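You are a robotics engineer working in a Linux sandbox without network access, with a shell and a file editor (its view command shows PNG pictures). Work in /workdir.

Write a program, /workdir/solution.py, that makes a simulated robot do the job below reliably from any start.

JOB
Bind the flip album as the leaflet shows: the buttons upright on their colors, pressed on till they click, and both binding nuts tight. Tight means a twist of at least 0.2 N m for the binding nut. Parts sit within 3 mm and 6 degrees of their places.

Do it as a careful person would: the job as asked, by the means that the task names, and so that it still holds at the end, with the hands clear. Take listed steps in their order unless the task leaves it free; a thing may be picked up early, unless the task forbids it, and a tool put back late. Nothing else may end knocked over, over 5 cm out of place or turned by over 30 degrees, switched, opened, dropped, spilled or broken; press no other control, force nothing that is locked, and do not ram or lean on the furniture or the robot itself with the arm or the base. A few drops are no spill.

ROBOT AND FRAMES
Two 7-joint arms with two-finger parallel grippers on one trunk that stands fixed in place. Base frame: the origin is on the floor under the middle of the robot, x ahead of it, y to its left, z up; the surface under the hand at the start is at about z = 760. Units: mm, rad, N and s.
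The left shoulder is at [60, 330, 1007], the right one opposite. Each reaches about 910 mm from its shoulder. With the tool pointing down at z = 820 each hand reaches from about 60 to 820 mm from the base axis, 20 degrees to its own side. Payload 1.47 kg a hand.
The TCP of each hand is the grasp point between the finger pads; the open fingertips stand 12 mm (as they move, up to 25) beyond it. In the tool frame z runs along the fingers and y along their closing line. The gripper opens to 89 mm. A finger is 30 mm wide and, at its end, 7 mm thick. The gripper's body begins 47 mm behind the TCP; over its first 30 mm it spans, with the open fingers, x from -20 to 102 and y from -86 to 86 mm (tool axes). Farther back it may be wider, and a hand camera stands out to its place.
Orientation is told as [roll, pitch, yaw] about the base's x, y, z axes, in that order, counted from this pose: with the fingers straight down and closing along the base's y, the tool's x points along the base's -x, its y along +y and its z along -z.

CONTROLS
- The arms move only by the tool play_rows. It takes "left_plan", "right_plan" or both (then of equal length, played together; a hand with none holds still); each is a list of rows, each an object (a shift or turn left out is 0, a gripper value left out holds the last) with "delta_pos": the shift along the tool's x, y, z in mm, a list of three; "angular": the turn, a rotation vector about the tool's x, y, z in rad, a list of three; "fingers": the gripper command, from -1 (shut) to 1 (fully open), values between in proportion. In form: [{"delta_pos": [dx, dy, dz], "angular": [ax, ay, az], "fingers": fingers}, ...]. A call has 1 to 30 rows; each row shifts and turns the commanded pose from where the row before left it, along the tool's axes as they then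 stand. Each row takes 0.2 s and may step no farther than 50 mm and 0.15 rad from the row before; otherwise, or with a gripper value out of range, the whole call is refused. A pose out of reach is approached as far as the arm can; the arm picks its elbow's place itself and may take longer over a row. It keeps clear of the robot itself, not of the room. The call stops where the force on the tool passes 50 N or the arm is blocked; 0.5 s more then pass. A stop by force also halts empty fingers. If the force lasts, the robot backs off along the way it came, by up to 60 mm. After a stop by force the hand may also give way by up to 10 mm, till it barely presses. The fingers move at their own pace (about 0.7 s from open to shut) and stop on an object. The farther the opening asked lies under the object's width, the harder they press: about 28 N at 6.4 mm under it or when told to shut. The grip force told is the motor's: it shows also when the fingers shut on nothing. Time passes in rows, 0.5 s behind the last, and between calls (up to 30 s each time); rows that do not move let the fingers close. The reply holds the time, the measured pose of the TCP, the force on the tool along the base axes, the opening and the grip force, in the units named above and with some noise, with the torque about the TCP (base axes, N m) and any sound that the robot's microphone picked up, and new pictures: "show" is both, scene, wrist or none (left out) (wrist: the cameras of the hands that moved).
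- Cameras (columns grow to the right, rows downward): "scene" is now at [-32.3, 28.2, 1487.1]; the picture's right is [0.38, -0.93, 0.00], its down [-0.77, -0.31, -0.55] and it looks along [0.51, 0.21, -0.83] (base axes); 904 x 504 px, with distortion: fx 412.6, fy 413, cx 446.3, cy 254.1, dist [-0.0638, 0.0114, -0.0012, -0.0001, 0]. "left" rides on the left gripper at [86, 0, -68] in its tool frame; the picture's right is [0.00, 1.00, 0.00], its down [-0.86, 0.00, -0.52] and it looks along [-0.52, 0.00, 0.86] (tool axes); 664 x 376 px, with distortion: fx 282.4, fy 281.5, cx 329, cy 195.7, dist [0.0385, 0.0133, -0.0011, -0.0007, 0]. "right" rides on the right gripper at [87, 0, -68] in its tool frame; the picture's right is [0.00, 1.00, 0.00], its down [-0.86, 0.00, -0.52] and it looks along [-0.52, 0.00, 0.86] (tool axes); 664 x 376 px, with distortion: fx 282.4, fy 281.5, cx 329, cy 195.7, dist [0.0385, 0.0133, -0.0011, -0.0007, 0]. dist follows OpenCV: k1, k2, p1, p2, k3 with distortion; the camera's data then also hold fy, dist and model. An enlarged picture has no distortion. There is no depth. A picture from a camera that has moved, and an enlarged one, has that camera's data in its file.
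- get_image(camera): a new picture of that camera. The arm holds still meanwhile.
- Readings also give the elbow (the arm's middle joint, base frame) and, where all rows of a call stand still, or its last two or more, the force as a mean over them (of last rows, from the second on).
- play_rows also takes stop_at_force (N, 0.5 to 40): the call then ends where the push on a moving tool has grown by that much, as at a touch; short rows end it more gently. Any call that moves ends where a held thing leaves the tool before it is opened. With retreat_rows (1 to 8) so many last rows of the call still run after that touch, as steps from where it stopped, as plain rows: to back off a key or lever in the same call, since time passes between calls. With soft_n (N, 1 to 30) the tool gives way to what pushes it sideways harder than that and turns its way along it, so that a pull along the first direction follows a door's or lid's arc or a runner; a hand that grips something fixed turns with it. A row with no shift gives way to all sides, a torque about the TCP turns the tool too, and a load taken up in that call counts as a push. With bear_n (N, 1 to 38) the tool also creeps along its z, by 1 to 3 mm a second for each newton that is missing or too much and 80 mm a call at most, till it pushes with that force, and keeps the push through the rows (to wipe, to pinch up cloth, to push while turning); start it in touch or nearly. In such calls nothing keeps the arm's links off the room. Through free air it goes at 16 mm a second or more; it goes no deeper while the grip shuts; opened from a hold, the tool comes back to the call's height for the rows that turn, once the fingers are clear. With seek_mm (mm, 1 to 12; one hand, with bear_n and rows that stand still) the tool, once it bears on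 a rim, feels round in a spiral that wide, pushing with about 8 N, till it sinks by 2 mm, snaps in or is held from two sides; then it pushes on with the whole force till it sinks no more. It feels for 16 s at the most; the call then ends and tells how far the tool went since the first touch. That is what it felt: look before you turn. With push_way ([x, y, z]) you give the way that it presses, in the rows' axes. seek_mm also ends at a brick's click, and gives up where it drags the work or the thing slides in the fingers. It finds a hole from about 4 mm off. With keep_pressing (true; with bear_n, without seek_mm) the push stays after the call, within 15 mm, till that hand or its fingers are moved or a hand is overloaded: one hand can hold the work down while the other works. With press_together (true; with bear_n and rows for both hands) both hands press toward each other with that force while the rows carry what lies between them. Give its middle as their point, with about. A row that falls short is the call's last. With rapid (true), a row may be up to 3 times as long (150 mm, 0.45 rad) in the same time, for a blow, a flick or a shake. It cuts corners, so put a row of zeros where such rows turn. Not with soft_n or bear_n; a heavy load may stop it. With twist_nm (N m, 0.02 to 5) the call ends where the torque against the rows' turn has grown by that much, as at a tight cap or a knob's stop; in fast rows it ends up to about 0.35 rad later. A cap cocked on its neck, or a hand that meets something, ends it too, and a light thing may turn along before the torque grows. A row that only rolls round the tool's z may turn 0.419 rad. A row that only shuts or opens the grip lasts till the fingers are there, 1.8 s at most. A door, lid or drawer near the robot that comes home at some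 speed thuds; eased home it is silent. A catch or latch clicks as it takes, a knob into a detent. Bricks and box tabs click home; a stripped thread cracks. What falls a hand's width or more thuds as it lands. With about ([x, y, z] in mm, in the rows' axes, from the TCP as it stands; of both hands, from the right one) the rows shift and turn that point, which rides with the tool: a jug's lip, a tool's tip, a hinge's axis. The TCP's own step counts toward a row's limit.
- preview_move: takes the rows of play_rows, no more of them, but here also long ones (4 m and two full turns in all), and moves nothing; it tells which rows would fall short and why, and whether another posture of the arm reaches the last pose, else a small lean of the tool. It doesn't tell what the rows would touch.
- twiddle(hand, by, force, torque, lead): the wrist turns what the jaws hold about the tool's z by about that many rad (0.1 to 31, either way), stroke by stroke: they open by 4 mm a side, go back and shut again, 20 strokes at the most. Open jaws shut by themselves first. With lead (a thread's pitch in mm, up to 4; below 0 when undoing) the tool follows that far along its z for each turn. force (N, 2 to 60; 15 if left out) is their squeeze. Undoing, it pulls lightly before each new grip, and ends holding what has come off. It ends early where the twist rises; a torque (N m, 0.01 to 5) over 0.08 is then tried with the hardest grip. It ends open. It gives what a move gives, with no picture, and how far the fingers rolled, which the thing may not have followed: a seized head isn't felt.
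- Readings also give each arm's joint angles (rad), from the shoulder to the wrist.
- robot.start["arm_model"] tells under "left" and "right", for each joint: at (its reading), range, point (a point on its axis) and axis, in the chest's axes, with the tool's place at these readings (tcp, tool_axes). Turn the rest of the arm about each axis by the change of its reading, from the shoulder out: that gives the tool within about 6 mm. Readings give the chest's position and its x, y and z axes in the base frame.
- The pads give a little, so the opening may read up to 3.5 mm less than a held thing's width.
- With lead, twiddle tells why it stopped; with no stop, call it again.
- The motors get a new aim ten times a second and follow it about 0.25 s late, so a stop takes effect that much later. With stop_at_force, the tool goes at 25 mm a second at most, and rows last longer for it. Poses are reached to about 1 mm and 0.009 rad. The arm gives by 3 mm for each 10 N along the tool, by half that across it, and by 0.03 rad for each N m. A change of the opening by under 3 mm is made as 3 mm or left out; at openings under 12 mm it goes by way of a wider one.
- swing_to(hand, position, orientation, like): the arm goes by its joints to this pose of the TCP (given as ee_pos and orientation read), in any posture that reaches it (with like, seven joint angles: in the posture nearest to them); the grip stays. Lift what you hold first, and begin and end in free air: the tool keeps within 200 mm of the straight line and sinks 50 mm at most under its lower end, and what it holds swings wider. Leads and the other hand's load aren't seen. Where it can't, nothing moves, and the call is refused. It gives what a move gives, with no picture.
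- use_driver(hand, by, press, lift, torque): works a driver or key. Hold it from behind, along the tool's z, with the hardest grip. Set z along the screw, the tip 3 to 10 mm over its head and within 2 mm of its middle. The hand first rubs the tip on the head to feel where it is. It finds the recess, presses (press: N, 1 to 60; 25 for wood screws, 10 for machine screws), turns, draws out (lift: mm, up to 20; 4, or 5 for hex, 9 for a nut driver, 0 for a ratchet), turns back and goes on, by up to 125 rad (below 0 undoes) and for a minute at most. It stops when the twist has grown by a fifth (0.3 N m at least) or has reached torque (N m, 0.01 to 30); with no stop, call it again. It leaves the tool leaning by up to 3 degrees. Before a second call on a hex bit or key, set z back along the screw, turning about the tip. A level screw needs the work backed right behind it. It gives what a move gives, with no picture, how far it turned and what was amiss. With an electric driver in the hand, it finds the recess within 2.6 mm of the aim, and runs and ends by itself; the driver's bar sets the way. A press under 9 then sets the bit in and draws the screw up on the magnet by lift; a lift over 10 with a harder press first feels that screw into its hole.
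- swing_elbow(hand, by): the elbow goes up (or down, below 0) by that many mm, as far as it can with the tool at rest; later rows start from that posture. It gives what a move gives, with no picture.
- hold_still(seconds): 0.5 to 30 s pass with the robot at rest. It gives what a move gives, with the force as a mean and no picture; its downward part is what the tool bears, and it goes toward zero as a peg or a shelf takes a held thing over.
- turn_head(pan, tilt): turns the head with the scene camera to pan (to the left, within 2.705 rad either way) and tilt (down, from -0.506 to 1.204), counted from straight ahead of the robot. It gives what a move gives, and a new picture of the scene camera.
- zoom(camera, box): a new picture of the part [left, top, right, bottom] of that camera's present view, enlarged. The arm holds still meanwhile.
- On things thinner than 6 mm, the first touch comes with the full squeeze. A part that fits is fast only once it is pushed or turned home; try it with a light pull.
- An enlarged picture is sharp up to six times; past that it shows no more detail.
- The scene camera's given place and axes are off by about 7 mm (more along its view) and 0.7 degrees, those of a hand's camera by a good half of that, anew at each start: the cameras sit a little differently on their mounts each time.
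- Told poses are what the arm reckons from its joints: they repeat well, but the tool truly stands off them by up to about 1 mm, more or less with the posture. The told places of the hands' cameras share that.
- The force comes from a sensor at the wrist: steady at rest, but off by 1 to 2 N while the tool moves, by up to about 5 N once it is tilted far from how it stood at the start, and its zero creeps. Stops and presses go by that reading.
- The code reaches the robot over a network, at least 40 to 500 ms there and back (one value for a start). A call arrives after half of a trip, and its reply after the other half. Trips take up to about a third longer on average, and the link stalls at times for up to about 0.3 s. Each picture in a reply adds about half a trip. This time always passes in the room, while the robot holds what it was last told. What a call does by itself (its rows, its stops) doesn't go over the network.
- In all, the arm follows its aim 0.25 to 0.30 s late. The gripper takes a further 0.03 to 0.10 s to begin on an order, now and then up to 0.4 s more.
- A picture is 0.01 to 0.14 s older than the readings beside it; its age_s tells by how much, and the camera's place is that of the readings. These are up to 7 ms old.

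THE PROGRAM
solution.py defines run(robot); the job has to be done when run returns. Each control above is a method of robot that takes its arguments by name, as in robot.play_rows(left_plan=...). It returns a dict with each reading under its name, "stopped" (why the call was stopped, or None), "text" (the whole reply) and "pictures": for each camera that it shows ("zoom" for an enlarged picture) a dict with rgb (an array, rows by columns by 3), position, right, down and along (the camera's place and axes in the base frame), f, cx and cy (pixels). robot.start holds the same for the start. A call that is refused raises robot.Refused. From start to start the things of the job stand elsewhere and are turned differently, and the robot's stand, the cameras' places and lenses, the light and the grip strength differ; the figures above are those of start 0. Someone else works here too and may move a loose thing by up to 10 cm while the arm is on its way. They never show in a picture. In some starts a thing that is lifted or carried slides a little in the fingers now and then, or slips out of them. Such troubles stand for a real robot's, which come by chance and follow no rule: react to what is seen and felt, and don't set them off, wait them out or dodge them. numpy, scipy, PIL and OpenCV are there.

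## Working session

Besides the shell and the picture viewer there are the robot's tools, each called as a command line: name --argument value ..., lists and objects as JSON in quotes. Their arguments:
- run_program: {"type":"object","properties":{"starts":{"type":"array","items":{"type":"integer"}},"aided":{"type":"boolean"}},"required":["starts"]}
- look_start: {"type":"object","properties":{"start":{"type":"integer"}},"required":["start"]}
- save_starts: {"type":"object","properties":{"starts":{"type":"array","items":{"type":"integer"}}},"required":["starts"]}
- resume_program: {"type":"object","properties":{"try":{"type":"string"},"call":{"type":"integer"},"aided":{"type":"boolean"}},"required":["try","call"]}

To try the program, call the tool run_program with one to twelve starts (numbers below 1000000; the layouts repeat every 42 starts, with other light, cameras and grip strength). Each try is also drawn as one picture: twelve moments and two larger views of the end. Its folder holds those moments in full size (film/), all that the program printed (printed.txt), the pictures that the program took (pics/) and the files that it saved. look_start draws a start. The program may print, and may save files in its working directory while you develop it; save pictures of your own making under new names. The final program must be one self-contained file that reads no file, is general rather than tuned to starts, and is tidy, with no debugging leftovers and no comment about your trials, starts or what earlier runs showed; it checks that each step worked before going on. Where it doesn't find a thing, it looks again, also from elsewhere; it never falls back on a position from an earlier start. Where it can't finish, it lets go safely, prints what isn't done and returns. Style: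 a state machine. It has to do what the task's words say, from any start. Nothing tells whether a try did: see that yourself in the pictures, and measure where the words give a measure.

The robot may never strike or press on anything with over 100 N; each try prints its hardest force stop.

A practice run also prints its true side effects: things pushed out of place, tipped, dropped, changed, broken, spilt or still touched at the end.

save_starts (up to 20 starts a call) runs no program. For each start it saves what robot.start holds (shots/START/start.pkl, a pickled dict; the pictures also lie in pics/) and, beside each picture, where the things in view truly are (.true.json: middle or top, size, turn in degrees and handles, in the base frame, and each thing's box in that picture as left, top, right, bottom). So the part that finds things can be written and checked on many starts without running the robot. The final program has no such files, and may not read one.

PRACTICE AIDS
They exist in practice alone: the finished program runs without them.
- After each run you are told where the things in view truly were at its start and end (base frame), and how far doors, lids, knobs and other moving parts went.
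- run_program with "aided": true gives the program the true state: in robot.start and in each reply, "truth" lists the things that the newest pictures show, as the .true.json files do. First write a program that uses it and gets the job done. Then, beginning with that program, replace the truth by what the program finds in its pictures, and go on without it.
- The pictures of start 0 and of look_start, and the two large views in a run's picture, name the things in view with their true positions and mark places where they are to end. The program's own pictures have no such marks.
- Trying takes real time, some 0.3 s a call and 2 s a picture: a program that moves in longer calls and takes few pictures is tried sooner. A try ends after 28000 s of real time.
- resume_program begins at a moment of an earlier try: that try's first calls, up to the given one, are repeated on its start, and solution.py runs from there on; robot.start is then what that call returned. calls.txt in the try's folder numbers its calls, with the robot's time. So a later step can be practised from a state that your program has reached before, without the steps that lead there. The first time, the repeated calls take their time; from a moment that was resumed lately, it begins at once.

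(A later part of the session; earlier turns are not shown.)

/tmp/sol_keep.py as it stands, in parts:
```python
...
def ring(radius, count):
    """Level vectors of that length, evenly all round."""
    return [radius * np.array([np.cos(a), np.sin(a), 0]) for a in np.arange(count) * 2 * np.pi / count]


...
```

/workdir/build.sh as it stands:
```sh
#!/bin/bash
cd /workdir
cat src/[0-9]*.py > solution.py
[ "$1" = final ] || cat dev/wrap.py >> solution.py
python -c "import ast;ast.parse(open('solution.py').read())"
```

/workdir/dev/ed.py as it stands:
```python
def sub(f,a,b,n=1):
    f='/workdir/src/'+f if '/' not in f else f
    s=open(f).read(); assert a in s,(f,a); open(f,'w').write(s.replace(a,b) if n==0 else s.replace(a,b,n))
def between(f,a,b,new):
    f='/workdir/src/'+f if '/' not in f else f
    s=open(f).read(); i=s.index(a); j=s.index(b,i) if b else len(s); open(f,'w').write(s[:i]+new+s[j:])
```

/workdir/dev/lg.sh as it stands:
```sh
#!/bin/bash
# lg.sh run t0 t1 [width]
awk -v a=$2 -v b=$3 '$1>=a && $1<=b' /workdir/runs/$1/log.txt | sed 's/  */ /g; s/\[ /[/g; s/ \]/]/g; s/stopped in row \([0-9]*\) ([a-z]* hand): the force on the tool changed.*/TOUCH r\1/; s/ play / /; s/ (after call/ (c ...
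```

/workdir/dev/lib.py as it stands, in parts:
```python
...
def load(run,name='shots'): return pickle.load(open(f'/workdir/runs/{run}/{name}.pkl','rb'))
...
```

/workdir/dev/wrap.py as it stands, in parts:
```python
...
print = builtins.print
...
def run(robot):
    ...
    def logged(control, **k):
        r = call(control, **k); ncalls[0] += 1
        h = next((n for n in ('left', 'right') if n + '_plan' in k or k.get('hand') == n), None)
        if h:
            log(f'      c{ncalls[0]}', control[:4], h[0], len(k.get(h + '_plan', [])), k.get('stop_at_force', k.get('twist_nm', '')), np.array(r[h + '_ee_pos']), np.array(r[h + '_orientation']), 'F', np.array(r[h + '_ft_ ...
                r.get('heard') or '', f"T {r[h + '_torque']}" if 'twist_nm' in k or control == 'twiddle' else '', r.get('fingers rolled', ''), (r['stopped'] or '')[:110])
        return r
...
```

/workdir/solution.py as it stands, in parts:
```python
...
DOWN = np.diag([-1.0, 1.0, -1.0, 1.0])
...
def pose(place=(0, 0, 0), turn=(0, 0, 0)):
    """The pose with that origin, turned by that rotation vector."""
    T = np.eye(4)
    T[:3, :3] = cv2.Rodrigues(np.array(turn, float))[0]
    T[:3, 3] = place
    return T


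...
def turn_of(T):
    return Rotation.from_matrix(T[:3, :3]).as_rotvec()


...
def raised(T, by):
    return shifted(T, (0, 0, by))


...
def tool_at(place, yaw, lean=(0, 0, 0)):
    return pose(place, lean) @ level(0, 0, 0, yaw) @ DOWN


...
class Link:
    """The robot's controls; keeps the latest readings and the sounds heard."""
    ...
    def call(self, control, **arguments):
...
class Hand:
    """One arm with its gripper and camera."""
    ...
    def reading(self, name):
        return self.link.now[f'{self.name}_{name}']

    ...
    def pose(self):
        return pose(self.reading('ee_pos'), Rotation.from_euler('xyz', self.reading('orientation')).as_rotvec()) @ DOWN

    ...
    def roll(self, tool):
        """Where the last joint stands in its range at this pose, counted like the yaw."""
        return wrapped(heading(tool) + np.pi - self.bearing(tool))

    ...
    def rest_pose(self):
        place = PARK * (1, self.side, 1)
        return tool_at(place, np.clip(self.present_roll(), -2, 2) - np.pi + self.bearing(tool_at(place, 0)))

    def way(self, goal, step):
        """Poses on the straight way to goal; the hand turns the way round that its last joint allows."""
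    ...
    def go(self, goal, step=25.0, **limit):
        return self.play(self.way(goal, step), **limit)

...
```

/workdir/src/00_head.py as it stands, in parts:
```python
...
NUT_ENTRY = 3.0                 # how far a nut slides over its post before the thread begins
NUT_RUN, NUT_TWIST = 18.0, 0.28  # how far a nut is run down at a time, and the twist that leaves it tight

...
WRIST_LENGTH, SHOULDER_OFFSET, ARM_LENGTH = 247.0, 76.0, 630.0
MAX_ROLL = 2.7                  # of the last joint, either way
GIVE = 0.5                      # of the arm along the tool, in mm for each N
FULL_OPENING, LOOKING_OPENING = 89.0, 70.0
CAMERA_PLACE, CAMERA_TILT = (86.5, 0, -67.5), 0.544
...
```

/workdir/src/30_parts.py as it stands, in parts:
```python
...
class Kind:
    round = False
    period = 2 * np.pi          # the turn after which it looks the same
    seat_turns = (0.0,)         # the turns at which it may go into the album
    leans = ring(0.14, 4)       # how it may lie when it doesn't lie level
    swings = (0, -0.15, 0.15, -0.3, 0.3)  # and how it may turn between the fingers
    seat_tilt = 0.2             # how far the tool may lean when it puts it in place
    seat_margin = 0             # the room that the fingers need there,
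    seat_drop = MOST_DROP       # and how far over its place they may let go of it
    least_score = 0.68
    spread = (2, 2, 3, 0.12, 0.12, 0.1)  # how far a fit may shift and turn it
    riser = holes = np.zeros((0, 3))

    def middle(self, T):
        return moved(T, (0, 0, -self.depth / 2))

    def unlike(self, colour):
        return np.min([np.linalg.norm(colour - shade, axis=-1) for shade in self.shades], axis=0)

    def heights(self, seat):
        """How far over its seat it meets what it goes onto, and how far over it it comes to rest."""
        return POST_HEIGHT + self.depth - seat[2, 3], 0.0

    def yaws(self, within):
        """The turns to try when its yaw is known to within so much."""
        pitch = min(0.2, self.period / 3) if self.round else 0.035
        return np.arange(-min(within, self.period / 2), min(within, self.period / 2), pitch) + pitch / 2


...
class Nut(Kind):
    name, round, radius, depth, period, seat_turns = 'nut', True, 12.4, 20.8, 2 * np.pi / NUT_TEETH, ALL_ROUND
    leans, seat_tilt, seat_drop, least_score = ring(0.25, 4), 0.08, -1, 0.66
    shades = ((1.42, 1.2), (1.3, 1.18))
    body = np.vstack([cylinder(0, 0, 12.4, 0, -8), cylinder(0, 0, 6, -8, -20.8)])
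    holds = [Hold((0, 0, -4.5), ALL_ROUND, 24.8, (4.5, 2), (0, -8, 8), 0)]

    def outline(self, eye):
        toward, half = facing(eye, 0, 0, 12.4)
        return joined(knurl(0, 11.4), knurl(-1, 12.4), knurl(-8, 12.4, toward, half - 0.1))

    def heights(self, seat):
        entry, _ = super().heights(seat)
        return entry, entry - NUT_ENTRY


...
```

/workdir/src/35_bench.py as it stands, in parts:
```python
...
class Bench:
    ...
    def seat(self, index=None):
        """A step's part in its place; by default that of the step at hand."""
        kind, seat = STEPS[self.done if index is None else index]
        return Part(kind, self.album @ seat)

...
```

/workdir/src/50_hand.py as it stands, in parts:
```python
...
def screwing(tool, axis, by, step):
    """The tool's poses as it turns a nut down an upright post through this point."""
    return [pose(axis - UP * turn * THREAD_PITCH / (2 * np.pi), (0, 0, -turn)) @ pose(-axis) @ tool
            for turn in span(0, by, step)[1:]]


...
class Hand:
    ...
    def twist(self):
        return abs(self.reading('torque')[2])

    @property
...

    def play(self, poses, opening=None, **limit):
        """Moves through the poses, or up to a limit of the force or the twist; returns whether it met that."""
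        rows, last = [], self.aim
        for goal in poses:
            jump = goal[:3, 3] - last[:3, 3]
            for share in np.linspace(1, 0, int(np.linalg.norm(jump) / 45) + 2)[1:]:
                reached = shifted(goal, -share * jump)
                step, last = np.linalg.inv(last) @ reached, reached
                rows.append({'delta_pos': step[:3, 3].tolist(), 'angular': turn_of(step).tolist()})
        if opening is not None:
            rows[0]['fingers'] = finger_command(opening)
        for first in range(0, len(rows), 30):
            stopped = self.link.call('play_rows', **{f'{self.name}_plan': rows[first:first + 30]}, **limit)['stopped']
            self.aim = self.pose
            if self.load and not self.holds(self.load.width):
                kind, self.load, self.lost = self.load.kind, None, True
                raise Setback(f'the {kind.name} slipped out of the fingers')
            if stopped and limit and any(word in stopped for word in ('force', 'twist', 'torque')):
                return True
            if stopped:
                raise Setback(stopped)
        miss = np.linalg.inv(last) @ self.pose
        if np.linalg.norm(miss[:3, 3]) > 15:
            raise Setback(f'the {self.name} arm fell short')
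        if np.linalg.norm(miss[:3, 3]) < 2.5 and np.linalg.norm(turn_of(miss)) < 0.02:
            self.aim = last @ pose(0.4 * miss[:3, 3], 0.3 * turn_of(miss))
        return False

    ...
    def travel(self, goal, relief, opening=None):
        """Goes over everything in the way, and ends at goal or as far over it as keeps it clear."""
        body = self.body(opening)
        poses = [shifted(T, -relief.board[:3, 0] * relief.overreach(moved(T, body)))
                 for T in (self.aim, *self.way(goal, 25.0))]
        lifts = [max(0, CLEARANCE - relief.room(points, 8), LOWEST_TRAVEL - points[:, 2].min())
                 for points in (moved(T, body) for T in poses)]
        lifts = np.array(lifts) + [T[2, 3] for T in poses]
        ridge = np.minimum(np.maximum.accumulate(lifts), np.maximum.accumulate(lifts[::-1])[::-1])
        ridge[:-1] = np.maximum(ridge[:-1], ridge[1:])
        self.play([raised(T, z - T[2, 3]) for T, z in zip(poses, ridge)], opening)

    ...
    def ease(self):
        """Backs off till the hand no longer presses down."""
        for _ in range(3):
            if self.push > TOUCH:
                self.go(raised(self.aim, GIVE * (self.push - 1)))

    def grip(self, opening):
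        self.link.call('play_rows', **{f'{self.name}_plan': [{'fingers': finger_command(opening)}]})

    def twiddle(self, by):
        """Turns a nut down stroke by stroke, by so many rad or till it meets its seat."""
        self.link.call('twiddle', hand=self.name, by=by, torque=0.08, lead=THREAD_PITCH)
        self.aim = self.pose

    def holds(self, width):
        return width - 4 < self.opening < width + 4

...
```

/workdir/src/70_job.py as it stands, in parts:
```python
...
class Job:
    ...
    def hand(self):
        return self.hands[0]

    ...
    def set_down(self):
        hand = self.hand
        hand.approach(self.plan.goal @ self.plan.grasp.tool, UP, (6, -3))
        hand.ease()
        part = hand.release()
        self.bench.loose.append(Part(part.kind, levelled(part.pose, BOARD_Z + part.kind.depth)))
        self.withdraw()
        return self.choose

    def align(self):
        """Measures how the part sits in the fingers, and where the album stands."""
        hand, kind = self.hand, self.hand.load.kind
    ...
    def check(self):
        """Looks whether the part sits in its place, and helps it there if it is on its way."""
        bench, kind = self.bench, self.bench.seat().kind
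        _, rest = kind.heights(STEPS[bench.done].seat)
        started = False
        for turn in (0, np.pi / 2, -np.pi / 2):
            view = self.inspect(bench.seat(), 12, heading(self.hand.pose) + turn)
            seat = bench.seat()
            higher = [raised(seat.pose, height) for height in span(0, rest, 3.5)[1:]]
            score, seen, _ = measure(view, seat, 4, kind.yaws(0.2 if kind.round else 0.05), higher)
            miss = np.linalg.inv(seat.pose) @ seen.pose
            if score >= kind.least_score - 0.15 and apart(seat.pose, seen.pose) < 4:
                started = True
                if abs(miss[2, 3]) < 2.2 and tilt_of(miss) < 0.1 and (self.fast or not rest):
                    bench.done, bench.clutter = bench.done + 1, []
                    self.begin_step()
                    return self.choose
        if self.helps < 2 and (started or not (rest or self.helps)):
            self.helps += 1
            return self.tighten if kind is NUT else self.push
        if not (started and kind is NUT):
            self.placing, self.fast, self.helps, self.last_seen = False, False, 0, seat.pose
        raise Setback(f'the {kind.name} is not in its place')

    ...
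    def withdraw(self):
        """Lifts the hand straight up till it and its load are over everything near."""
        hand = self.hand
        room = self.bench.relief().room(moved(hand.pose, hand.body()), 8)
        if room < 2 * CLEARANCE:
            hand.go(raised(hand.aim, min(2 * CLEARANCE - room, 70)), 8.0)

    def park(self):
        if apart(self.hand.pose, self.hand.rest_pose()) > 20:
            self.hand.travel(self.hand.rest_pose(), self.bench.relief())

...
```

```bash
cd /workdir; dev/lg.sh 029_start1 0 1400 700 | grep "twid\|NUT \|TIGHT\|torque\|!!\| 0\.[24][0-9]* \[" | sed 's/ F \[[^]]*\]//' | cut -c1-700 | awk '{ if (length($0)>200 && n++>1) print substr($0,1,190); else print}'
```

```text
 57.0 START_NUT step 16 (c 33)
 66.1 TIGHTEN step 16 (c 36)
 134.0 c39 twid l 0 [494.7 221.1 859.9] [-0.02 0. 0.61] w 36.4 0.1 T [0.0, 0.04, 0.01] 17.994 
 134.0 t: 134.0 | left_ee_pos: [494.7, 221.1, 859.9] | left_orientation: [-0.016, 0.0, 0.615] | left_ft_force: [0.2, 0.1, 0.1] | left_mean force: [0.23, 0.0, 0.12] | left_torque: [0.0, 0.04, 0.01] | left_gripper_width: 36.4 | left_grasp_force: 0.1 | left_joint angles: [0.098, 0.073, 0.145, 2.29, 0.0, 0.766, -2.286] | left_elbow: [132.0, 315.2, 1295.0] | right_ee_pos: [329.7, -539.9, 1060.7] | right_orientation: [-0.003, 0.001, -1.803] | right_ft_force: [0.1, -0.3, 0.3] | right_mean force: [0.05, -0.33, 0.22] | right_torque: [0.06, 0.02, 0.0] | right_gripper_width: 88.8 | right_grasp_force: 0.0 | right_joint angles: [0.538, -0.806, -0.81, 2.175, -0.55, 1.592, -1.438] | right_elbow: [-81.1, -4
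 196.9 c42 twid l 0 [495.4 219.8 860.] [-0.01 0.01 1.83] w 37.6 0.0 T [-0.02, 0.01, 0.0] 14.312 the twist at the wrist rose to the torque asked for
 196.9 t: 196.9 | left_ee_pos: [495.4, 219.8, 860.0] | left_orientation: [-0.007, 0.006, 1.831] | left_ft_force: [0.0, 0.1, 0.2] | left_mean force: [0.02, 0.04, 0.22] | left_torque: [-0.02, 0.01, 0.0] | left_gripper_width: 37.6 | left_grasp_force: 0.0 | left_joint angles: [0.105, 0.079, 0.143, 2.283, -0.016, 0.771, -1.052] | left_elbow: [134.0, 314.9, 1295.1] | right_ee_pos: [329.7, -539.9, 1060.7] | right_orientation: [-0.003, 0.0, -1.803] | right_ft_force: [-0.3, -0.2, 0.3] | right_mean force: [-0.19, -0.24, 0.28] | right_torque: [0.04, -0.03, 0.0] | right_gripper_width: 88.8 | right_grasp_force: 0.0 | right_joint angles: [0.538, -0.806, -0.81, 2.175, -0.548, 1.59, -1.438] | right_elbow: [
 199.9 NUT seated 0.95 yaw15 3.4 z 844.7 tool 166.7 Tz 0.01 []
 201.8 NUT slow 0.91 yaw15 12.8 z 844.7 tool 161.0 Tz 0.19 []
 202.8 NUT slow 0.91 yaw15 7.3 z 845.2 tool 155.3 Tz 0.27 []
 203.7 NUT slow 0.88 yaw15 2.3 z 845.0 tool 149.5 Tz 0.3 []
 204.7 NUT slow 0.87 yaw15 0.9 z 844.7 tool 143.8 Tz 0.29 []
 205.7 NUT slow 0.85 yaw15 14.1 z 844.5 tool 137.7 Tz 0.19 []
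 206.6 NUT slow 0.89 yaw15 14.2 z 844.4 tool 132.2 Tz 0.27 []
 207.6 NUT slow 0.89 yaw15 14.1 z 844.4 tool 126.7 Tz 0.36 []
 208.5 NUT slow 0.86 yaw15 14.2 z 845.0 tool 120.9 Tz 0.3 []
 209.5 NUT slow 0.91 yaw15 14.2 z 845.0 tool 114.6 Tz 0.18 []
 210.4 NUT slow 0.91 yaw15 14.2 z 844.6 tool 109.1 Tz 0.28 []
 211.4 NUT slow 0.93 yaw15 14.2 z 844.6 tool 103.6 Tz 0.43 []
 212.3 NUT slow 0.90 yaw15 14.2 z 844.6 tool 97.9 Tz 0.31 []
 215.9 NUT after slow 0.93 yaw15 14.5 z 844.7 tool 166.5 Tz 0.0 []
 218.0 NUT slow 0.91 yaw15 14.2 z 844.8 tool 164.1 Tz 0.33 []
 219.0 NUT slow 0.92 yaw15 14.2 z 844.8 tool 161.1 Tz 0.24 []
 220.0 NUT slow 0.91 yaw15 14.1 z 844.7 tool 158.0 Tz 0.17 []
 220.9 NUT slow 0.92 yaw15 14.2 z 844.8 tool 155.4 Tz 0.26 []
 222.6 NUT slow 0.89 yaw15 14.2 z 844.9 tool 152.6 Tz 0.3 []
 223.6 NUT slow 0.88 yaw15 14.1 z 845.2 tool 149.7 Tz 0.39 []
 224.6 NUT slow 0.90 yaw15 14.1 z 845.3 tool 147.1 Tz 0.33 []
 226.3 NUT slow 0.86 yaw15 14.1 z 845.5 tool 143.6 Tz 0.22 []
 228.1 NUT slow 0.85 yaw15 14.2 z 844.6 tool 141.1 Tz 0.29 []
 229.0 NUT slow 0.88 yaw15 14.1 z 844.7 tool 138.1 Tz 0.18 []
 231.6 NUT after slow 0.93 yaw15 14.6 z 844.5 tool 166.8 Tz 0.01 []
 233.6 c99 l 20 0.2 [494.7 220. 861.7] [0. 0. 2.89] w 24.8 28.0 T [-0.02, 0.07, -0.23] stopped in row 2 (left hand): the torque grew by the amount asked; the commanded pose is now the measured one
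 235.4 NUT after 0.2 0.06 0.93 yaw15 1.7 z 844.6 tool 166.4 Tz 0.0 []
 237.5 c104 l 20 0.24 [495.8 220. 862.] [0. 0. 2.85] w 24.8 27.9 T [0.01, 0.03, -0.21] stopped in row 3 (left hand): the torque grew by the amount asked; the commanded pose is now the measured one
 239.3 NUT after 0.24 0.06 0.93 yaw15 0.3 z 844.6 tool 166.7 Tz 0.0 []
 241.5 c109 l 20 0.28 [496.1 219.6 862.2] [-0. 0. 2.86] w 24.8 28.0 T [0.03, 0.01, -0.23] stopped in row 3 (left hand): the torque grew by the amount asked; the commanded pose is now the measured one
 243.3 NUT after 0.28 0.06 0.92 yaw15 0.3 z 844.5 tool 166.7 Tz 0.0 []
 247.1 c114 l 20 0.4 [495.6 219.9 862.1] [0. 0.01 2.62] w 24.8 28.2 T [0.02, 0.05, 0.01] stopped in row 6 (left hand): the torque grew by the amount asked; the commanded pose is now the measured one
 249.2 NUT after 0.4 0.06 0.93 yaw15 14.8 z 844.6 tool 166.5 Tz 0.0 []
 251.9 c119 l 8 0.4 [495.3 219.7 862.2] [-0. 0. 2.59] w 24.8 28.0 T [-0.02, 0.05, -0.03] stopped in row 3 (left hand): the torque grew by the amount asked; the commanded pose is now the measured one
 254.1 NUT after 0.4 0.15 0.93 yaw15 0.2 z 844.6 tool 166.6 Tz 0.01 []
 256.9 c124 l 3 0.4 [495.5 220.2 862.3] [0. 0. 1.78] w 24.8 28.5 T [0.03, 0.03, -0.18] stopped in row 3 (left hand): the torque grew by the amount asked; the commanded pose is now the measured one
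 260.1 NUT after 0.4 0.4 0.93 yaw15 0.2 z 844.6 tool 166.1 Tz 0.01 []
 262.0 NUT undo 0.92 yaw15 0.4 z 844.6 tool 168.0 Tz -0.22 []
 263.0 NUT undo 0.94 yaw15 0.3 z 844.6 tool 170.4 Tz -0.19 []
 263.9 NUT undo 0.94 yaw15 0.3 z 844.6 tool 172.4 Tz -0.21 []
 264.9 NUT undo 0.91 yaw15 0.3 z 844.7 tool 174.8 Tz -0.25 []
 265.8 NUT undo 0.90 yaw15 1.5 z 844.7 tool 176.9 Tz -0.27 []
 266.8 NUT undo 0.91 yaw15 3.9 z 844.7 tool 179.4 Tz -0.29 []
 267.7 NUT undo 0.91 yaw15 6.1 z 844.7 tool -178.3 Tz -0.29 []
 268.7 NUT undo 0.91 yaw15 8.4 z 844.7 tool -176.0 Tz -0.27 []
 307.9 START_NUT step 17 (c 165)
 316.9 TIGHTEN step 17 (c 168)
 384.4 c171 twid l 0 [495.1 139.6 859.1] [0.01 0.01 0.43] w 37.2 0.0 T [-0.03, 0.03, 0.01] 17.994 
 384.4 t: 384.4 | left_ee_pos: [495.1, 139.6, 859.1] | left_orientation: [0.012, 0.005, 0.426] | left_ft_force: [0.0, 0.1, 0.5] | left_mean force: [-0.05, 0.06, 0.44] | left_torque: [-0.03, 
 447.8 c174 twid l 0 [495.6 140.1 860.4] [0. 0.01 1.63] w 36.4 0.1 T [0.0, 0.01, 0.0] 14.486 the twist at the wrist rose to the torque asked for
 447.8 t: 447.8 | left_ee_pos: [495.6, 140.1, 860.4] | left_orientation: [0.0, 0.005, 1.626] | left_ft_force: [-0.1, 0.0, 0.3] | left_mean force: [0.01, 0.18, 0.36] | left_torque: [0.0, 0.01
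 450.8 NUT seated 0.93 yaw15 4.1 z 844.7 tool 156.6 Tz 0.0 []
 463.9 c178 twid l 0 [495.7 139.8 861.9] [0. -0. 2.62] w 37.6 0.0 T [-0.02, 0.04, 0.0] 0.017 the twist at the wrist rose to the torque asked for
 465.4 NUT after twiddle 0.15 0.95 yaw15 6.0 z 844.5 tool 156.2 Tz -0.02 []
 478.5 c182 twid l 0 [495.3 139.6 862.1] [0. 0. 2.65] w 37.6 0.1 T [-0.02, 0.04, -0.01] 0.035 the twist at the wrist rose to the torque asked for
 480.0 NUT after twiddle 0.2 0.94 yaw15 3.9 z 844.5 tool 156.5 Tz 0.01 []
 492.6 c186 twid l 0 [494.7 139.6 862.3] [0. 0. 2.6] w 37.6 0.0 T [-0.01, 0.03, 0.0] 0.035 the twist at the wrist rose to the torque asked for
 494.1 NUT after twiddle 0.25 0.95 yaw15 1.7 z 844.9 tool 156.6 Tz 0.0 []
 507.2 c190 twid l 0 [496.3 139.3 862.8] [0. 0. 2.51] w 37.6 0.1 T [-0.01, 0.03, 0.01] 0.175 the twist at the wrist rose to the torque asked for
 508.9 NUT after twiddle 0.3 0.95 yaw15 0.4 z 844.9 tool 156.6 Tz 0.0 []
 523.9 c194 twid l 0 [495.7 139.8 862.6] [-0. 0. 2.08] w 37.6 0.1 T [0.0, 0.04, 0.0] 0.489 the twist at the wrist rose to the torque asked for
 526.2 NUT after twiddle 0.4 0.96 yaw15 0.3 z 844.6 tool 156.7 Tz 0.0 []
 528.2 NUT undo 0.95 yaw15 1.8 z 844.4 tool 158.0 Tz -0.3 []
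 529.1 NUT undo 0.94 yaw15 4.4 z 844.5 tool 160.7 Tz -0.29 []
 530.1 NUT undo 0.94 yaw15 6.3 z 844.4 tool 162.7 Tz -0.28 []
 531.0 NUT undo 0.94 yaw15 8.9 z 844.5 tool 165.3 Tz -0.27 []
 532.0 NUT undo 0.93 yaw15 11.2 z 844.4 tool 167.5 Tz -0.24 []
 533.0 NUT undo 0.95 yaw15 13.5 z 844.5 tool 169.9 Tz -0.19 []
 534.0 NUT undo 0.95 yaw15 1.0 z 844.5 tool 172.4 Tz -0.18 []
 534.9 NUT undo 0.95 yaw15 3.1 z 844.4 tool 174.5 Tz -0.16 []
```

```bash
cd /workdir; ls dev shots | tr '\n' ' '; python - <<'EOF'
import pickle, numpy as np
s=pickle.load(open('/workdir/shots/7/start.pkl','rb'))
m=s['arm_model']['left']
for k,v in m.items():
    if isinstance(v,list) and isinstance(v[0],dict):
        for j in v: print(j)
    else: print(k,v)
print(s['left_ee_pos'], s['left_joint angles'], s['left_elbow'], s['chest position'])
EOF
grep -n "ARM_LENGTH\|preview" -r dev/*.py | head
```

```text
dev: base.py c1.py c2.py c3.py c4.py c5.py c6.py calib_joint.pkl calib_page.pkl e0.npy e_cam.npy e_ee.npy ed.py exp_nut.py fit0.py g1.py h1.py h2.py ins.py k1.py lg.sh lib.py mont.py ortho.py p0.py p1.py p2.py p3.py phys.py phys0.py phys2.py phys3.py phys4.py phys5.py phys6.py s1.py s2.py s3.py s4.py show.py sum.py sv.py t1.py t2.py t3.py t4.py t5.py t6.py tt.py u1.py u2.py u3.py u4.py u5.py u6.py u7.py u8.py u9.py v1.py v2.py v3.py v4.py v5.py v6.py v7.py w1.py w2.py w3.py w4.py wrap.py  shots: 0 1 10 11 12 13 14 15 16 17 18 19 2 3 4 5 6 7 8 9 at [0.88698, -0.30089, -0.22288, 2.05425, -0.0665, 1.38248, -2.45498]
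range [[-3.05433, 3.05433], [-2.02458, 2.05949], [-3.05433, 3.05433], [-0.05236, 3.15905], [-3.05433, 3.05433], [-1.65806, 3.10669], [-3.05433, 3.05433]]
point [[60.0, 330.0, 0.0], [60.0, 330.0, 0.0], [5.1, 397.3, 279.8], [45.0, 366.7, 295.0], [319.8, 148.3, 306.6], [319.8, 148.3, 306.6], [378.5, 100.2, 209.5]]
axis [[0.0, 0.0, -1.0], [0.7752, 0.6318, 0.0], [0.1872, -0.2297, -0.9551], [0.6227, 0.7797, -0.0655], [-0.7597, 0.6225, 0.188], [0.6337, 0.7735, -0.0002], [0.0007, -0.0003, 1.0]]
slides [False, False, False, False, False, False, False]
tcp [378.4, 100.2, 59.7]
tool_axes [[-1.0, -0.0002, 0.0007], [-0.0002, 1.0, 0.0003], [-0.0007, 0.0003, -1.0]]
[378.5, 100.1, 1066.7] [0.887, -0.3, -0.223, 2.054, -0.066, 1.382, -2.456] [44.9, 366.9, 1301.9] [0.1, 0.2, 1007.0]
dev/phys5.py:7:    print(robot.preview_move(**{h+'_plan':b.rows(h,p,ori(y))})['text'])
```

```bash
cd /workdir; cat > dev/exp_reach.py <<'EOF'

def run(robot):
    link = Link(robot)
    L, R = Hand(link, 'left'), Hand(link, 'right')
    np.set_printoptions(precision=2, suppress=True, linewidth=200)
    for h in (L, R): h.go(h.rest_pose(), 40.0)
    def P(p, e): return pose(p, Rotation.from_euler('xyz', e).as_rotvec()) @ DOWN
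    def show(tag): print(tag, np.array(L.reading('ee_pos')), np.array(L.reading('orientation')), 'q', np.array(L.reading('joint angles')), 'elbow', L.reading('elbow'), 'roll', round(L.roll(L.pose), 2))
    def rows(goal):
        out, last = [], L.aim
        for T in L.way(goal, 25.0):
            step, last = np.linalg.inv(last) @ T, T
            out.append({'delta_pos': step[:3, 3].tolist(), 'angular': turn_of(step).tolist()})
        return out
    view = P((693.7, 16.6, 887.7), (-0.1, -0.17, 0.09))
    goal = P((694.5, 5, 826.5), (0.007, -0.08, 0.08))
    for tag, T in (('view', view), ('goal', goal), ('view', view), ('goal', goal)):
        r = robot.preview_move(left_plan=rows(T)[:30]); print('  preview', r['text'][:500])
        try: L.go(T)
        except Setback as e: print(e)
        show(tag)
        print('  ', [l for l in link.now['text'].split('\n') if ':' not in l[:26]])
EOF
./build.sh final; cat dev/exp_reach.py >> solution.py
```

```text
(no output)
```

run_program --starts '[7]' --aided true

```text
start 7: the program ran to its end; ended at 17 s after 10 calls; force stops 0; side effects: none; picture: runs/030_start7/film.png
truly, at the start (base frame, mm): spacer strip middle [487.0, -340.0, 778.0], turned -90.0 degrees; green album page middle [523.0, 145.0, 779.0], turned -90.0 degrees; spacer strip middle [531.0, -340.0, 778.0], turned -90.0 degrees; cream album page middle [627.0, 300.0, 779.0], turned -90.0 degrees; spacer strip middle [575.0, -340.0, 778.0], turned -90.0 degrees; purple album page middle [523.0, -185.0, 779.0], turned -90.0 degrees; spacer strip middle [619.0, -340.0, 778.0], turned -90.0 degrees; orange album page middle [523.0, 300.0, 779.0], turned -90.0 degrees; spacer strip middle [663.0, -340.0, 778.0], turned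 -90.0 degrees; album front cover middle [627.0, 145.0, 778.0], turned -90.0 degrees; washer middle [495.0, 10.0, 776.0], turned -90.0 degrees; washer middle [495.0, -50.0, 776.0], turned -90.0 degrees; pumpkin button middle [694.0, -181.0, 770.0], turned 145.0 degrees; ghost button middle [457.0, -162.0, 770.0], turned 45.0 degrees; cat button middle [585.0, -212.0, 771.0], turned 28.0 degrees; bat button middle [694.0, -109.0, 770.0], turned -102.0 degrees
truly, at the end (base frame, mm): spacer strip middle [487.0, -340.0, 778.0], turned -90.0 degrees; green album page middle [523.0, 145.0, 779.0], turned -90.0 degrees; spacer strip middle [531.0, -340.0, 778.0], turned -90.0 degrees; cream album page middle [627.0, 300.0, 779.0], turned -90.0 degrees; spacer strip middle [575.0, -340.0, 778.0], turned -90.0 degrees; purple album page middle [523.0, -185.0, 779.0], turned -90.0 degrees; spacer strip middle [619.0, -340.0, 778.0], turned -90.0 degrees; orange album page middle [523.0, 300.0, 779.0], turned -90.0 degrees; spacer strip middle [663.0, -340.0, 778.0], turned -90.0 degrees; album front cover middle [627.0, 145.0, 778.0], turned -90.0 degrees; washer middle [495.0, 10.0, 776.0], turned -90.0 degrees; washer middle [495.0, -50.0, 776.0], turned -90.0 degrees; pumpkin button middle [694.0, -181.0, 770.0], turned 145.0 degrees; ghost button middle [457.0, -162.0, 770.0], turned 45.0 degrees; cat button middle [585.0, -212.0, 771.0], turned 28.0 degrees; bat button middle [694.0, -109.0, 770.0], turned -102.0 degrees
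  preview every row is in reach
view [693.3  15.8 887.6] [-0.1  -0.17  0.09] q [ 0.6   0.77 -0.22  1.23  0.18  0.96 -2.69] elbow [265.0, 203.0, 1181.0] roll -2.6
   ["left joints allow a turn about the tool's z of: [0.524, -6.109]"]
  preview every row is in reach
goal [695.2   4.7 827.4] [ 0.   -0.08  0.08] q [ 0.61  1.   -0.25  0.96  0.18  1.13 -2.65] elbow [292.1, 183.0, 1121.1] roll -2.57
   ["left joints allow a turn about the tool's z of: [0.524, -5.934]"]
  preview every row is in reach
view [692.3  16.3 886.4] [-0.1  -0.17  0.09] q [ 0.61  0.77 -0.23  1.24  0.19  0.96 -2.69] elbow [263.9, 201.9, 1181.8] roll -2.6
   ["left joints allow a turn about the tool's z of: [0.524, -6.109]"]
  preview every row is in reach
goal [694.5   5.2 826.8] [ 0.01 -0.08  0.08] q [ 0.6   1.01 -0.22  0.94  0.15  1.14 -2.63] elbow [294.0, 184.0, 1120.0] roll -2.57
   ["left joints allow a turn about the tool's z of: [0.524, -5.934]"]
```

```bash
cd /workdir; sed -i 's/^    for h in (L, R): h.go(h.rest_pose(), 40.0)$//' dev/exp_reach.py; sed -i "s/for tag, T in (('view', view), ('goal', goal), ('view', view), ('goal', goal)):/show('start'); print(R.reading('joint angles'))\n    for tag, T in (('goal', goal), ('view', view), ('goal', goal)):/" dev/exp_reach.py; ./build.sh final; cat dev/exp_reach.py >> solution.py
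```

```text
(no output)
```

resume_program --try "028_start7" --call 508 --aided true

```text
start 7: the program ran to its end; ended at 903 s after 6 calls; force stops 0; side effects: none; picture: runs/031_start7/film.png
truly, at the start (base frame, mm): spacer strip middle [487.0, -340.0, 778.0], turned -90.0 degrees; green album page middle [523.0, 145.0, 779.0], turned -90.0 degrees; spacer strip middle [531.0, -340.0, 778.0], turned -90.0 degrees; cream album page middle [627.0, 300.0, 779.0], turned -90.0 degrees; spacer strip middle [575.0, -340.0, 778.0], turned -90.0 degrees; purple album page middle [523.0, -185.0, 779.0], turned -90.0 degrees; spacer strip middle [619.0, -340.0, 778.0], turned -90.0 degrees; orange album page middle [523.0, 300.0, 779.0], turned -90.0 degrees; spacer strip middle [663.0, -340.0, 778.0], turned -90.0 degrees; album front cover middle [627.0, 145.0, 778.0], turned -90.0 degrees; washer middle [495.0, 10.0, 776.0], turned -90.0 degrees; washer middle [495.0, -50.0, 776.0], turned -90.0 degrees; pumpkin button middle [694.0, -181.0, 770.0], turned 145.0 degrees; ghost button middle [457.0, -162.0, 770.0], turned 45.0 degrees; cat button middle [585.0, -212.0, 771.0], turned 28.0 degrees; bat button middle [694.0, -109.0, 770.0], turned -102.0 degrees
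truly, at the end (base frame, mm): spacer strip middle [596.0, -20.0, 815.0], turned -90.0 degrees; green album page middle [576.0, -19.0, 791.0], turned -90.0 degrees; spacer strip middle [595.0, -19.0, 799.0], turned -90.0 degrees; cream album page middle [576.0, -20.0, 799.0], turned -90.0 degrees; spacer strip middle [596.0, -19.0, 784.0], turned -90.0 degrees; purple album page middle [575.0, -19.0, 806.0], turned -90.0 degrees; spacer strip middle [596.0, -19.0, 792.0], turned -90.0 degrees; orange album page middle [576.0, -19.0, 814.0], turned -90.0 degrees; spacer strip middle [595.0, -19.0, 807.0], turned -90.0 degrees; album front cover middle [576.0, -19.0, 822.0], turned -90.0 degrees; washer middle [596.0, 21.0, 823.0], turned -39.0 degrees; washer middle [596.0, -59.0, 823.0], turned 6.0 degrees; pumpkin button middle [563.0, 23.0, 826.0], turned -90.0 degrees; ghost button middle [563.0, -5.0, 826.0], turned -90.0 degrees; cat button middle [563.0, -33.0, 826.0], turned -90.0 degrees; bat button middle [563.0, -61.0, 826.0], turned -90.0 degrees
start [693.7  16.3 886.8] [-0.1  -0.17  0.09] q [ 3.   -1.09 -2.    1.16 -1.03  1.24 -2.17] elbow [333.8, 319.0, 1124.0] roll -2.6
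[0.923, -1.155, -0.867, 2.131, -0.812, 1.862, -1.155]
  preview left hand would fall short: row 3 (row 3: joint 1 at its end (1 is at the shoulder); short by 19.0 mm and 0.035 rad; another posture of the arm reaches the last pose)
the left arm fell short
goal [694.    9.3 848.7] [-0.03 -0.11  0.08] q [ 3.06 -1.42 -1.58  1.   -1.51  1.56 -2.14] elbow [352.9, 301.1, 1050.9] roll -2.58
   ['left hand out of reach, approached as far as the arm can: row 3 (row 3: joint 1 at its end (1 is at the shoulder); short by 19.0 mm and 0.035 rad)', "left joints allow a turn about the tool's z of: [0.873, -5.061]"]
  preview every row is in reach
view [693.6  16.9 888.2] [-0.1  -0.17  0.09] q [ 2.94 -1.38 -1.53  1.15 -1.51  1.51 -2.1 ] elbow [352.0, 335.9, 1066.1] roll -2.6
   ["left joints allow a turn about the tool's z of: [0.873, -5.061]"]
  preview left hand would fall short: row 3 (row 3: joint 1 at its end (1 is at the shoulder); short by 22.0 mm and 0.052 rad; another posture of the arm reaches the last pose)
the left arm fell short
goal [694.8  11.1 846.4] [-0.03 -0.12  0.09] q [ 3.06 -1.45 -1.52  1.01 -1.58  1.59 -2.14] elbow [353.9, 303.0, 1043.9] roll -2.58
   ['left hand out of reach, approached as far as the arm can: row 3 (row 3: joint 1 at its end (1 is at the shoulder); short by 22.0 mm and 0.052 rad)', "left joints allow a turn about the tool's z of: [0.873, -5.061]"]
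```

```bash
cd /workdir; cat > dev/exp_reach.py <<'EOF'

def run(robot):
    link = Link(robot)
    L, R = Hand(link, 'left'), Hand(link, 'right')
    np.set_printoptions(precision=2, suppress=True, linewidth=200)
    def show(h, tag): print(tag, f"{link.now['t']:.0f}", np.array(h.reading('ee_pos')).round(), 'q', np.array(h.reading('joint angles')), 'elbow', np.array(h.reading('elbow')).round(), 'roll', round(h.roll(h.pose), 2))
    def rest(h, like):
        h.go(raised(h.aim, 1000 - h.aim[2, 3]), 40.0)
        h.go(h.rest_pose(), 40.0); show(h, '  parked')
        link.call('swing_to', hand=h.name, position=h.reading('ee_pos'), orientation=h.reading('orientation'), like=[*like, h.reading('joint angles')[6]])
        h.aim = h.pose
    show(L, 'start')
    rest(L, (0.0, -0.7, -0.45, 2.18, -0.3, 1.5)); show(L, 'swung')
    link.call('swing_elbow', hand='left', by=200); show(L, 'elbow up')
    for x, y, yaw in ((693, 16, 0.09), (650, 450, 2.0), (400, 0, 3.0), (600, 100, -2), (420, 500, 1.5), (690, 200, 0.6)):
        try:
            L.go(tool_at((x, y, 920), yaw, (0, -0.15, 0))); show(L, 'at')
        except Setback as e: print(e); show(L, 'at')
        rest(L, (0.0, -0.7, -0.45, 2.18, -0.3, 1.5)); show(L, '  swung')
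EOF
./build.sh final; cat dev/exp_reach.py >> solution.py
```

```text
(no output)
```

resume_program --try "028_start7" --call 508 --aided true

```text
start 7: the program ran to its end; ended at 975 s after 28 calls; force stops 0; side effects: none; picture: runs/032_start7/film.png
truly, at the start (base frame, mm): spacer strip middle [487.0, -340.0, 778.0], turned -90.0 degrees; green album page middle [523.0, 145.0, 779.0], turned -90.0 degrees; spacer strip middle [531.0, -340.0, 778.0], turned -90.0 degrees; cream album page middle [627.0, 300.0, 779.0], turned -90.0 degrees; spacer strip middle [575.0, -340.0, 778.0], turned -90.0 degrees; purple album page middle [523.0, -185.0, 779.0], turned -90.0 degrees; spacer strip middle [619.0, -340.0, 778.0], turned -90.0 degrees; orange album page middle [523.0, 300.0, 779.0], turned -90.0 degrees; spacer strip middle [663.0, -340.0, 778.0], turned -90.0 degrees; album front cover middle [627.0, 145.0, 778.0], turned -90.0 degrees; washer middle [495.0, 10.0, 776.0], turned -90.0 degrees; washer middle [495.0, -50.0, 776.0], turned -90.0 degrees; pumpkin button middle [694.0, -181.0, 770.0], turned 145.0 degrees; ghost button middle [457.0, -162.0, 770.0], turned 45.0 degrees; cat button middle [585.0, -212.0, 771.0], turned 28.0 degrees; bat button middle [694.0, -109.0, 770.0], turned -102.0 degrees
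truly, at the end (base frame, mm): green album page middle [576.0, -19.0, 791.0], turned -90.0 degrees; cream album page middle [576.0, -20.0, 799.0], turned -90.0 degrees; purple album page middle [575.0, -19.0, 806.0], turned -90.0 degrees; orange album page middle [576.0, -19.0, 814.0], turned -90.0 degrees; album front cover middle [576.0, -19.0, 822.0], turned -90.0 degrees; pumpkin button middle [563.0, 23.0, 826.0], turned -90.0 degrees; ghost button middle [563.0, -5.0, 826.0], turned -90.0 degrees; cat button middle [563.0, -33.0, 826.0], turned -90.0 degrees; bat button middle [563.0, -61.0, 826.0], turned -90.0 degrees; binding nut middle [704.0, 335.0, 769.0], turned 32.0 degrees; binding nut middle [698.0, 5.0, 769.0], turned 12.0 degrees; crumpled paper scrap middle [530.0, 689.0, 775.0], turned -90.0 degrees
truly, parts that move: pack flap turns from 0 (shut) to 90 (open) degrees: -0 at the start, -0 to -0 on the way, -0 at the end; press bed slides from 0 (shut) to 185 (open) mm: 0 at the start, 0 to 0 on the way, 0 at the end; press crank turns from 0 (shut) to 360 (open) degrees: 0 at the start, 0 to 0 on the way, 0 at the end; fold of the pack flap turns from 0 (shut) to 90 (open) degrees: -0 at the start, -0 to -0 on the way, -0 at the end
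start 899 [694.  16. 887.] q [ 3.   -1.09 -2.    1.16 -1.03  1.24 -2.17] elbow [ 334.  319. 1124.] roll -2.6
  parked 906 [ 330.  540. 1061.] q [ 1.07 -1.3  -0.83  2.11 -0.9   2.01 -1.05] elbow [ -38.  588. 1119.] roll -2.0
swung 908 [ 330.  541. 1061.] q [ 0.44 -0.74 -0.77  2.19 -0.49  1.54 -1.5 ] elbow [ -79.  435. 1248.] roll -2.0
elbow up 909 [ 330.  540. 1061.] q [-0.1  -0.53 -0.43  2.21 -0.21  1.42 -1.78] elbow [ -47.  341. 1285.] roll -2.0
at 915 [692.  14. 920.] q [ 0.46  0.81  0.04  1.03 -0.11  1.17 -2.53] elbow [ 281.  218. 1172.] roll -2.57
  parked 921 [ 330.  540. 1060.] q [-0.1  -0.53 -0.43  2.21 -0.21  1.42 -1.79] elbow [ -47.  342. 1284.] roll -2.0
  swung 922 [ 330.  540. 1060.] q [ 0.12 -0.59 -0.58  2.2  -0.31  1.45 -1.69] elbow [ -62.  374. 1275.] roll -2.0
at 926 [650. 449. 919.] q [ 0.23  0.42 -0.51  1.72  0.29  0.92 -1.53] elbow [ 224.  318. 1255.] roll -1.35
  parked 930 [ 331.  540. 1059.] q [ 0.1  -0.58 -0.57  2.2  -0.3   1.45 -1.04] elbow [ -59.  371. 1277.] roll -1.35
  swung 932 [ 331.  540. 1060.] q [ 0.1  -0.58 -0.57  2.2  -0.3   1.45 -1.04] elbow [ -59.  371. 1277.] roll -1.35
at 937 [400.  -1. 921.] q [ 0.31 -0.    0.5   2.21 -0.14  0.83  0.76] elbow [  96.  292. 1300.] roll 0.68
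  parked 942 [ 329.  540. 1060.] q [-0.34 -0.48 -0.25  2.22 -0.12  1.4   0.8 ] elbow [ -31.  311. 1290.] roll 0.69
  swung 943 [ 328.  540. 1060.] q [-0.   -0.56 -0.5   2.21 -0.26  1.43  0.95] elbow [ -55.  355. 1280.] roll 0.69
at 948 [601. 100. 921.] q [ 0.39  0.33  0.03  1.79 -0.09  0.88  1.61] elbow [ 194.  273. 1267.] roll 1.57
  parked 952 [ 330.  540. 1062.] q [-0.09 -0.52 -0.44  2.2  -0.22  1.43  1.78] elbow [ -47.  343. 1284.] roll 1.56
  swung 953 [ 330.  541. 1061.] q [-0.01 -0.54 -0.5   2.2  -0.25  1.44  1.81] elbow [ -52.  353. 1282.] roll 1.56
at 960 [420. 500. 920.] q [ 0.93 -0.96 -1.21  2.43 -0.95  1.18 -1.39] elbow [ -38.  543. 1191.] roll -2.13
  parked 962 [ 330.  539. 1060.] q [ 0.7  -0.94 -0.85  2.16 -0.66  1.68 -1.32] elbow [ -81.  500. 1207.] roll -2.0
  swung 964 [ 331.  540. 1060.] q [ 0.28 -0.66 -0.68  2.2  -0.4   1.48 -1.59] elbow [ -72.  402. 1264.] roll -1.99
at 969 [690. 200. 922.] q [ 0.62  0.58 -0.54  1.5   0.31  1.   -2.52] elbow [ 236.  237. 1228.] roll -2.33
  parked 974 [ 330.  539. 1060.] q [ 0.3  -0.66 -0.69  2.2  -0.4   1.49 -1.59] elbow [ -72.  406. 1263.] roll -2.0
  swung 975 [ 331.  540. 1061.] q [ 0.12 -0.58 -0.58  2.2  -0.31  1.45 -1.69] elbow [ -61.  374. 1276.] roll -2.0
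```

```bash
cd /workdir; PYTHONPATH=dev python - <<'EOF'
from ed import *
sub('src/00_head.py', "NUT_RUN, NUT_TWIST = 18.0, 0.28  # how far a nut is run down at a time, and the twist that leaves it tight",
 "NUT_RUN = 18.0                  # how far a nut is run down at a time\nNUT_TWIST, LEAST_TWIST = 0.28, 0.23  # the twist that a nut is given, and the least that counts as tight")
sub('src/00_head.py', "MAX_ROLL = 2.7                  # of the last joint, either way\n",
 "MAX_ROLL = 2.7                  # of the last joint, either way\nLOW_ELBOW = -0.7                # the second joint's angle under which reaching out would wind the shoulder round\n")
sub('src/50_hand.py', """        return abs(self.reading('torque')[2])
""", """        return self.reading('torque')[2]

    @property
    def wound(self):
        \"\"\"Whether the shoulder has turned round toward the end of its range.\"\"\"
        return abs(self.reading('joint angles')[0]) > 2
""")
sub('src/50_hand.py', """    def play(self, poses, opening=None, **limit):
        \"\"\"Moves through the poses, or up to a limit of the force or the twist; returns whether it met that.\"\"\"""",
"""    def play(self, poses, opening=None, **limit):
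        \"\"\"Moves through the poses, or up to a limit of the force; returns whether it met that.\"\"\"""")
sub('src/50_hand.py', "if stopped and limit and any(word in stopped for word in ('force', 'twist', 'torque')):", "if stopped and limit and 'force' in stopped:")
sub('src/50_hand.py', """        body = self.body(opening)
        poses = [shifted""", """        if self.reading('joint angles')[1] < LOW_ELBOW:
            self.link.call('swing_elbow', hand=self.name, by=200)
        body = self.body(opening)
        poses = [shifted""")
sub('src/50_hand.py', """    def holds(self, width):""", """    def wrench(self, axis, width):
        \"\"\"Turns a nut with the hardest grip, a little at a time, till it resists enough or turns out to run
        free. Returns the greatest twist felt.\"\"\"
        free, twists = self.twist, [0.0]
        self.grip(0)
        for tool in screwing(self.aim, axis, 1.5, 0.08) if self.holds(width) else ():
            self.play([tool])
            twists.append(self.twist - free)
            if twists[-1] > NUT_TWIST or (len(twists) > 4 and max(twists) < 0.05):
                break
        return max(twists)

    def holds(self, width):""")
between('src/70_job.py', "        for _ in range(3):\n            hand.twiddle(NUT_RUN)", "        self.withdraw()\n        return self.check\n\n    def let_go", """        for _ in range(3):
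            hand.twiddle(NUT_RUN)
            hand.go(tool)
            self.fast = hand.wrench(seat[:3, 3], width) >= LEAST_TWIST
            hand.grip(width + 12)
            if self.fast:
                break
            hand.go(tool)
""")
sub('src/70_job.py', "if abs(miss[2, 3]) < 2.2 and", "if abs(miss[2, 3]) < kind.leeway and")
sub('src/30_parts.py', "    least_score = 0.68\n", "    leeway = 2.2                # how far off its place's height it may show\n    least_score = 0.68\n")
sub('src/30_parts.py', "leans, seat_tilt, seat_drop, least_score = ring(0.25, 4), 0.08, -1, 0.66", "leans, seat_tilt, seat_drop, leeway, least_score = ring(0.25, 4), 0.08, -1, 3.0, 0.66")
sub('src/70_job.py', """        self.withdraw()
        if hand.load:
            self.placing = False""", """        self.withdraw()
        if hand.wound:
            self.park()
        if hand.load:
            self.placing = False""")
sub('dev/wrap.py', "r.get('heard') or '', f\"T {r[h + '_torque']}\" if 'twist_nm' in k or control == 'twiddle' else ''", "r.get('heard') or '', f\"q {np.round(r[h + '_joint angles'][:3], 1)}\" if len(k.get(h + '_plan', [])) > 10 or control == 'swing_elbow' else '', f\"Tz {r[h + '_torque'][2]}\" if job.bench and job.bench.done > 15 else ''")
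EOF
cat dev/ed.py; sed -n '/def tighten/,/def let_go/p' src/70_job.py; ./build.sh
```

```text
def sub(f,a,b,n=1):
    f='/workdir/src/'+f if '/' not in f else f
    s=open(f).read(); assert a in s,(f,a); open(f,'w').write(s.replace(a,b) if n==0 else s.replace(a,b,n))
def between(f,a,b,new):
    f='/workdir/src/'+f if '/' not in f else f
    s=open(f).read(); i=s.index(a); j=s.index(b,i) if b else len(s); open(f,'w').write(s[:i]+new+s[j:])
    def tighten(self):
        """Runs the nut down with the fingertips, then turns it with the hardest grip till the twist is enough."""
        hand, seat, width = self.hand, self.bench.seat().pose, 2 * NUT.radius
        tool = tool_at(seat[:3, 3] + UP * (fingertip(width) - 7), hand.bearing(hand.pose) - np.pi)
        hand.travel(raised(tool, 25), self.bench.relief(plus=[Part(NUT, raised(seat, 7))]), width + 12)
        if hand.approach(tool, UP, (0,)) > 3:
            raise Setback('the fingers do not get round the nut')
        for _ in range(3):
            hand.twiddle(NUT_RUN)
            hand.go(tool)
            self.fast = hand.wrench(seat[:3, 3], width) >= LEAST_TWIST
            hand.grip(width + 12)
            if self.fast:
                break
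            hand.go(tool)
        self.withdraw()
        return self.check

    def let_go(self):
```

```bash
cd /workdir; PYTHONPATH=dev python - <<'EOF'
from ed import *
sub('src/70_job.py', "            hand.twiddle(NUT_RUN)\n            hand.go(tool)\n", "            hand.twiddle(NUT_RUN)\n            hand.grip(width + 12)\n            hand.go(tool)\n")
EOF
./build.sh
```

```text
(no output)
```

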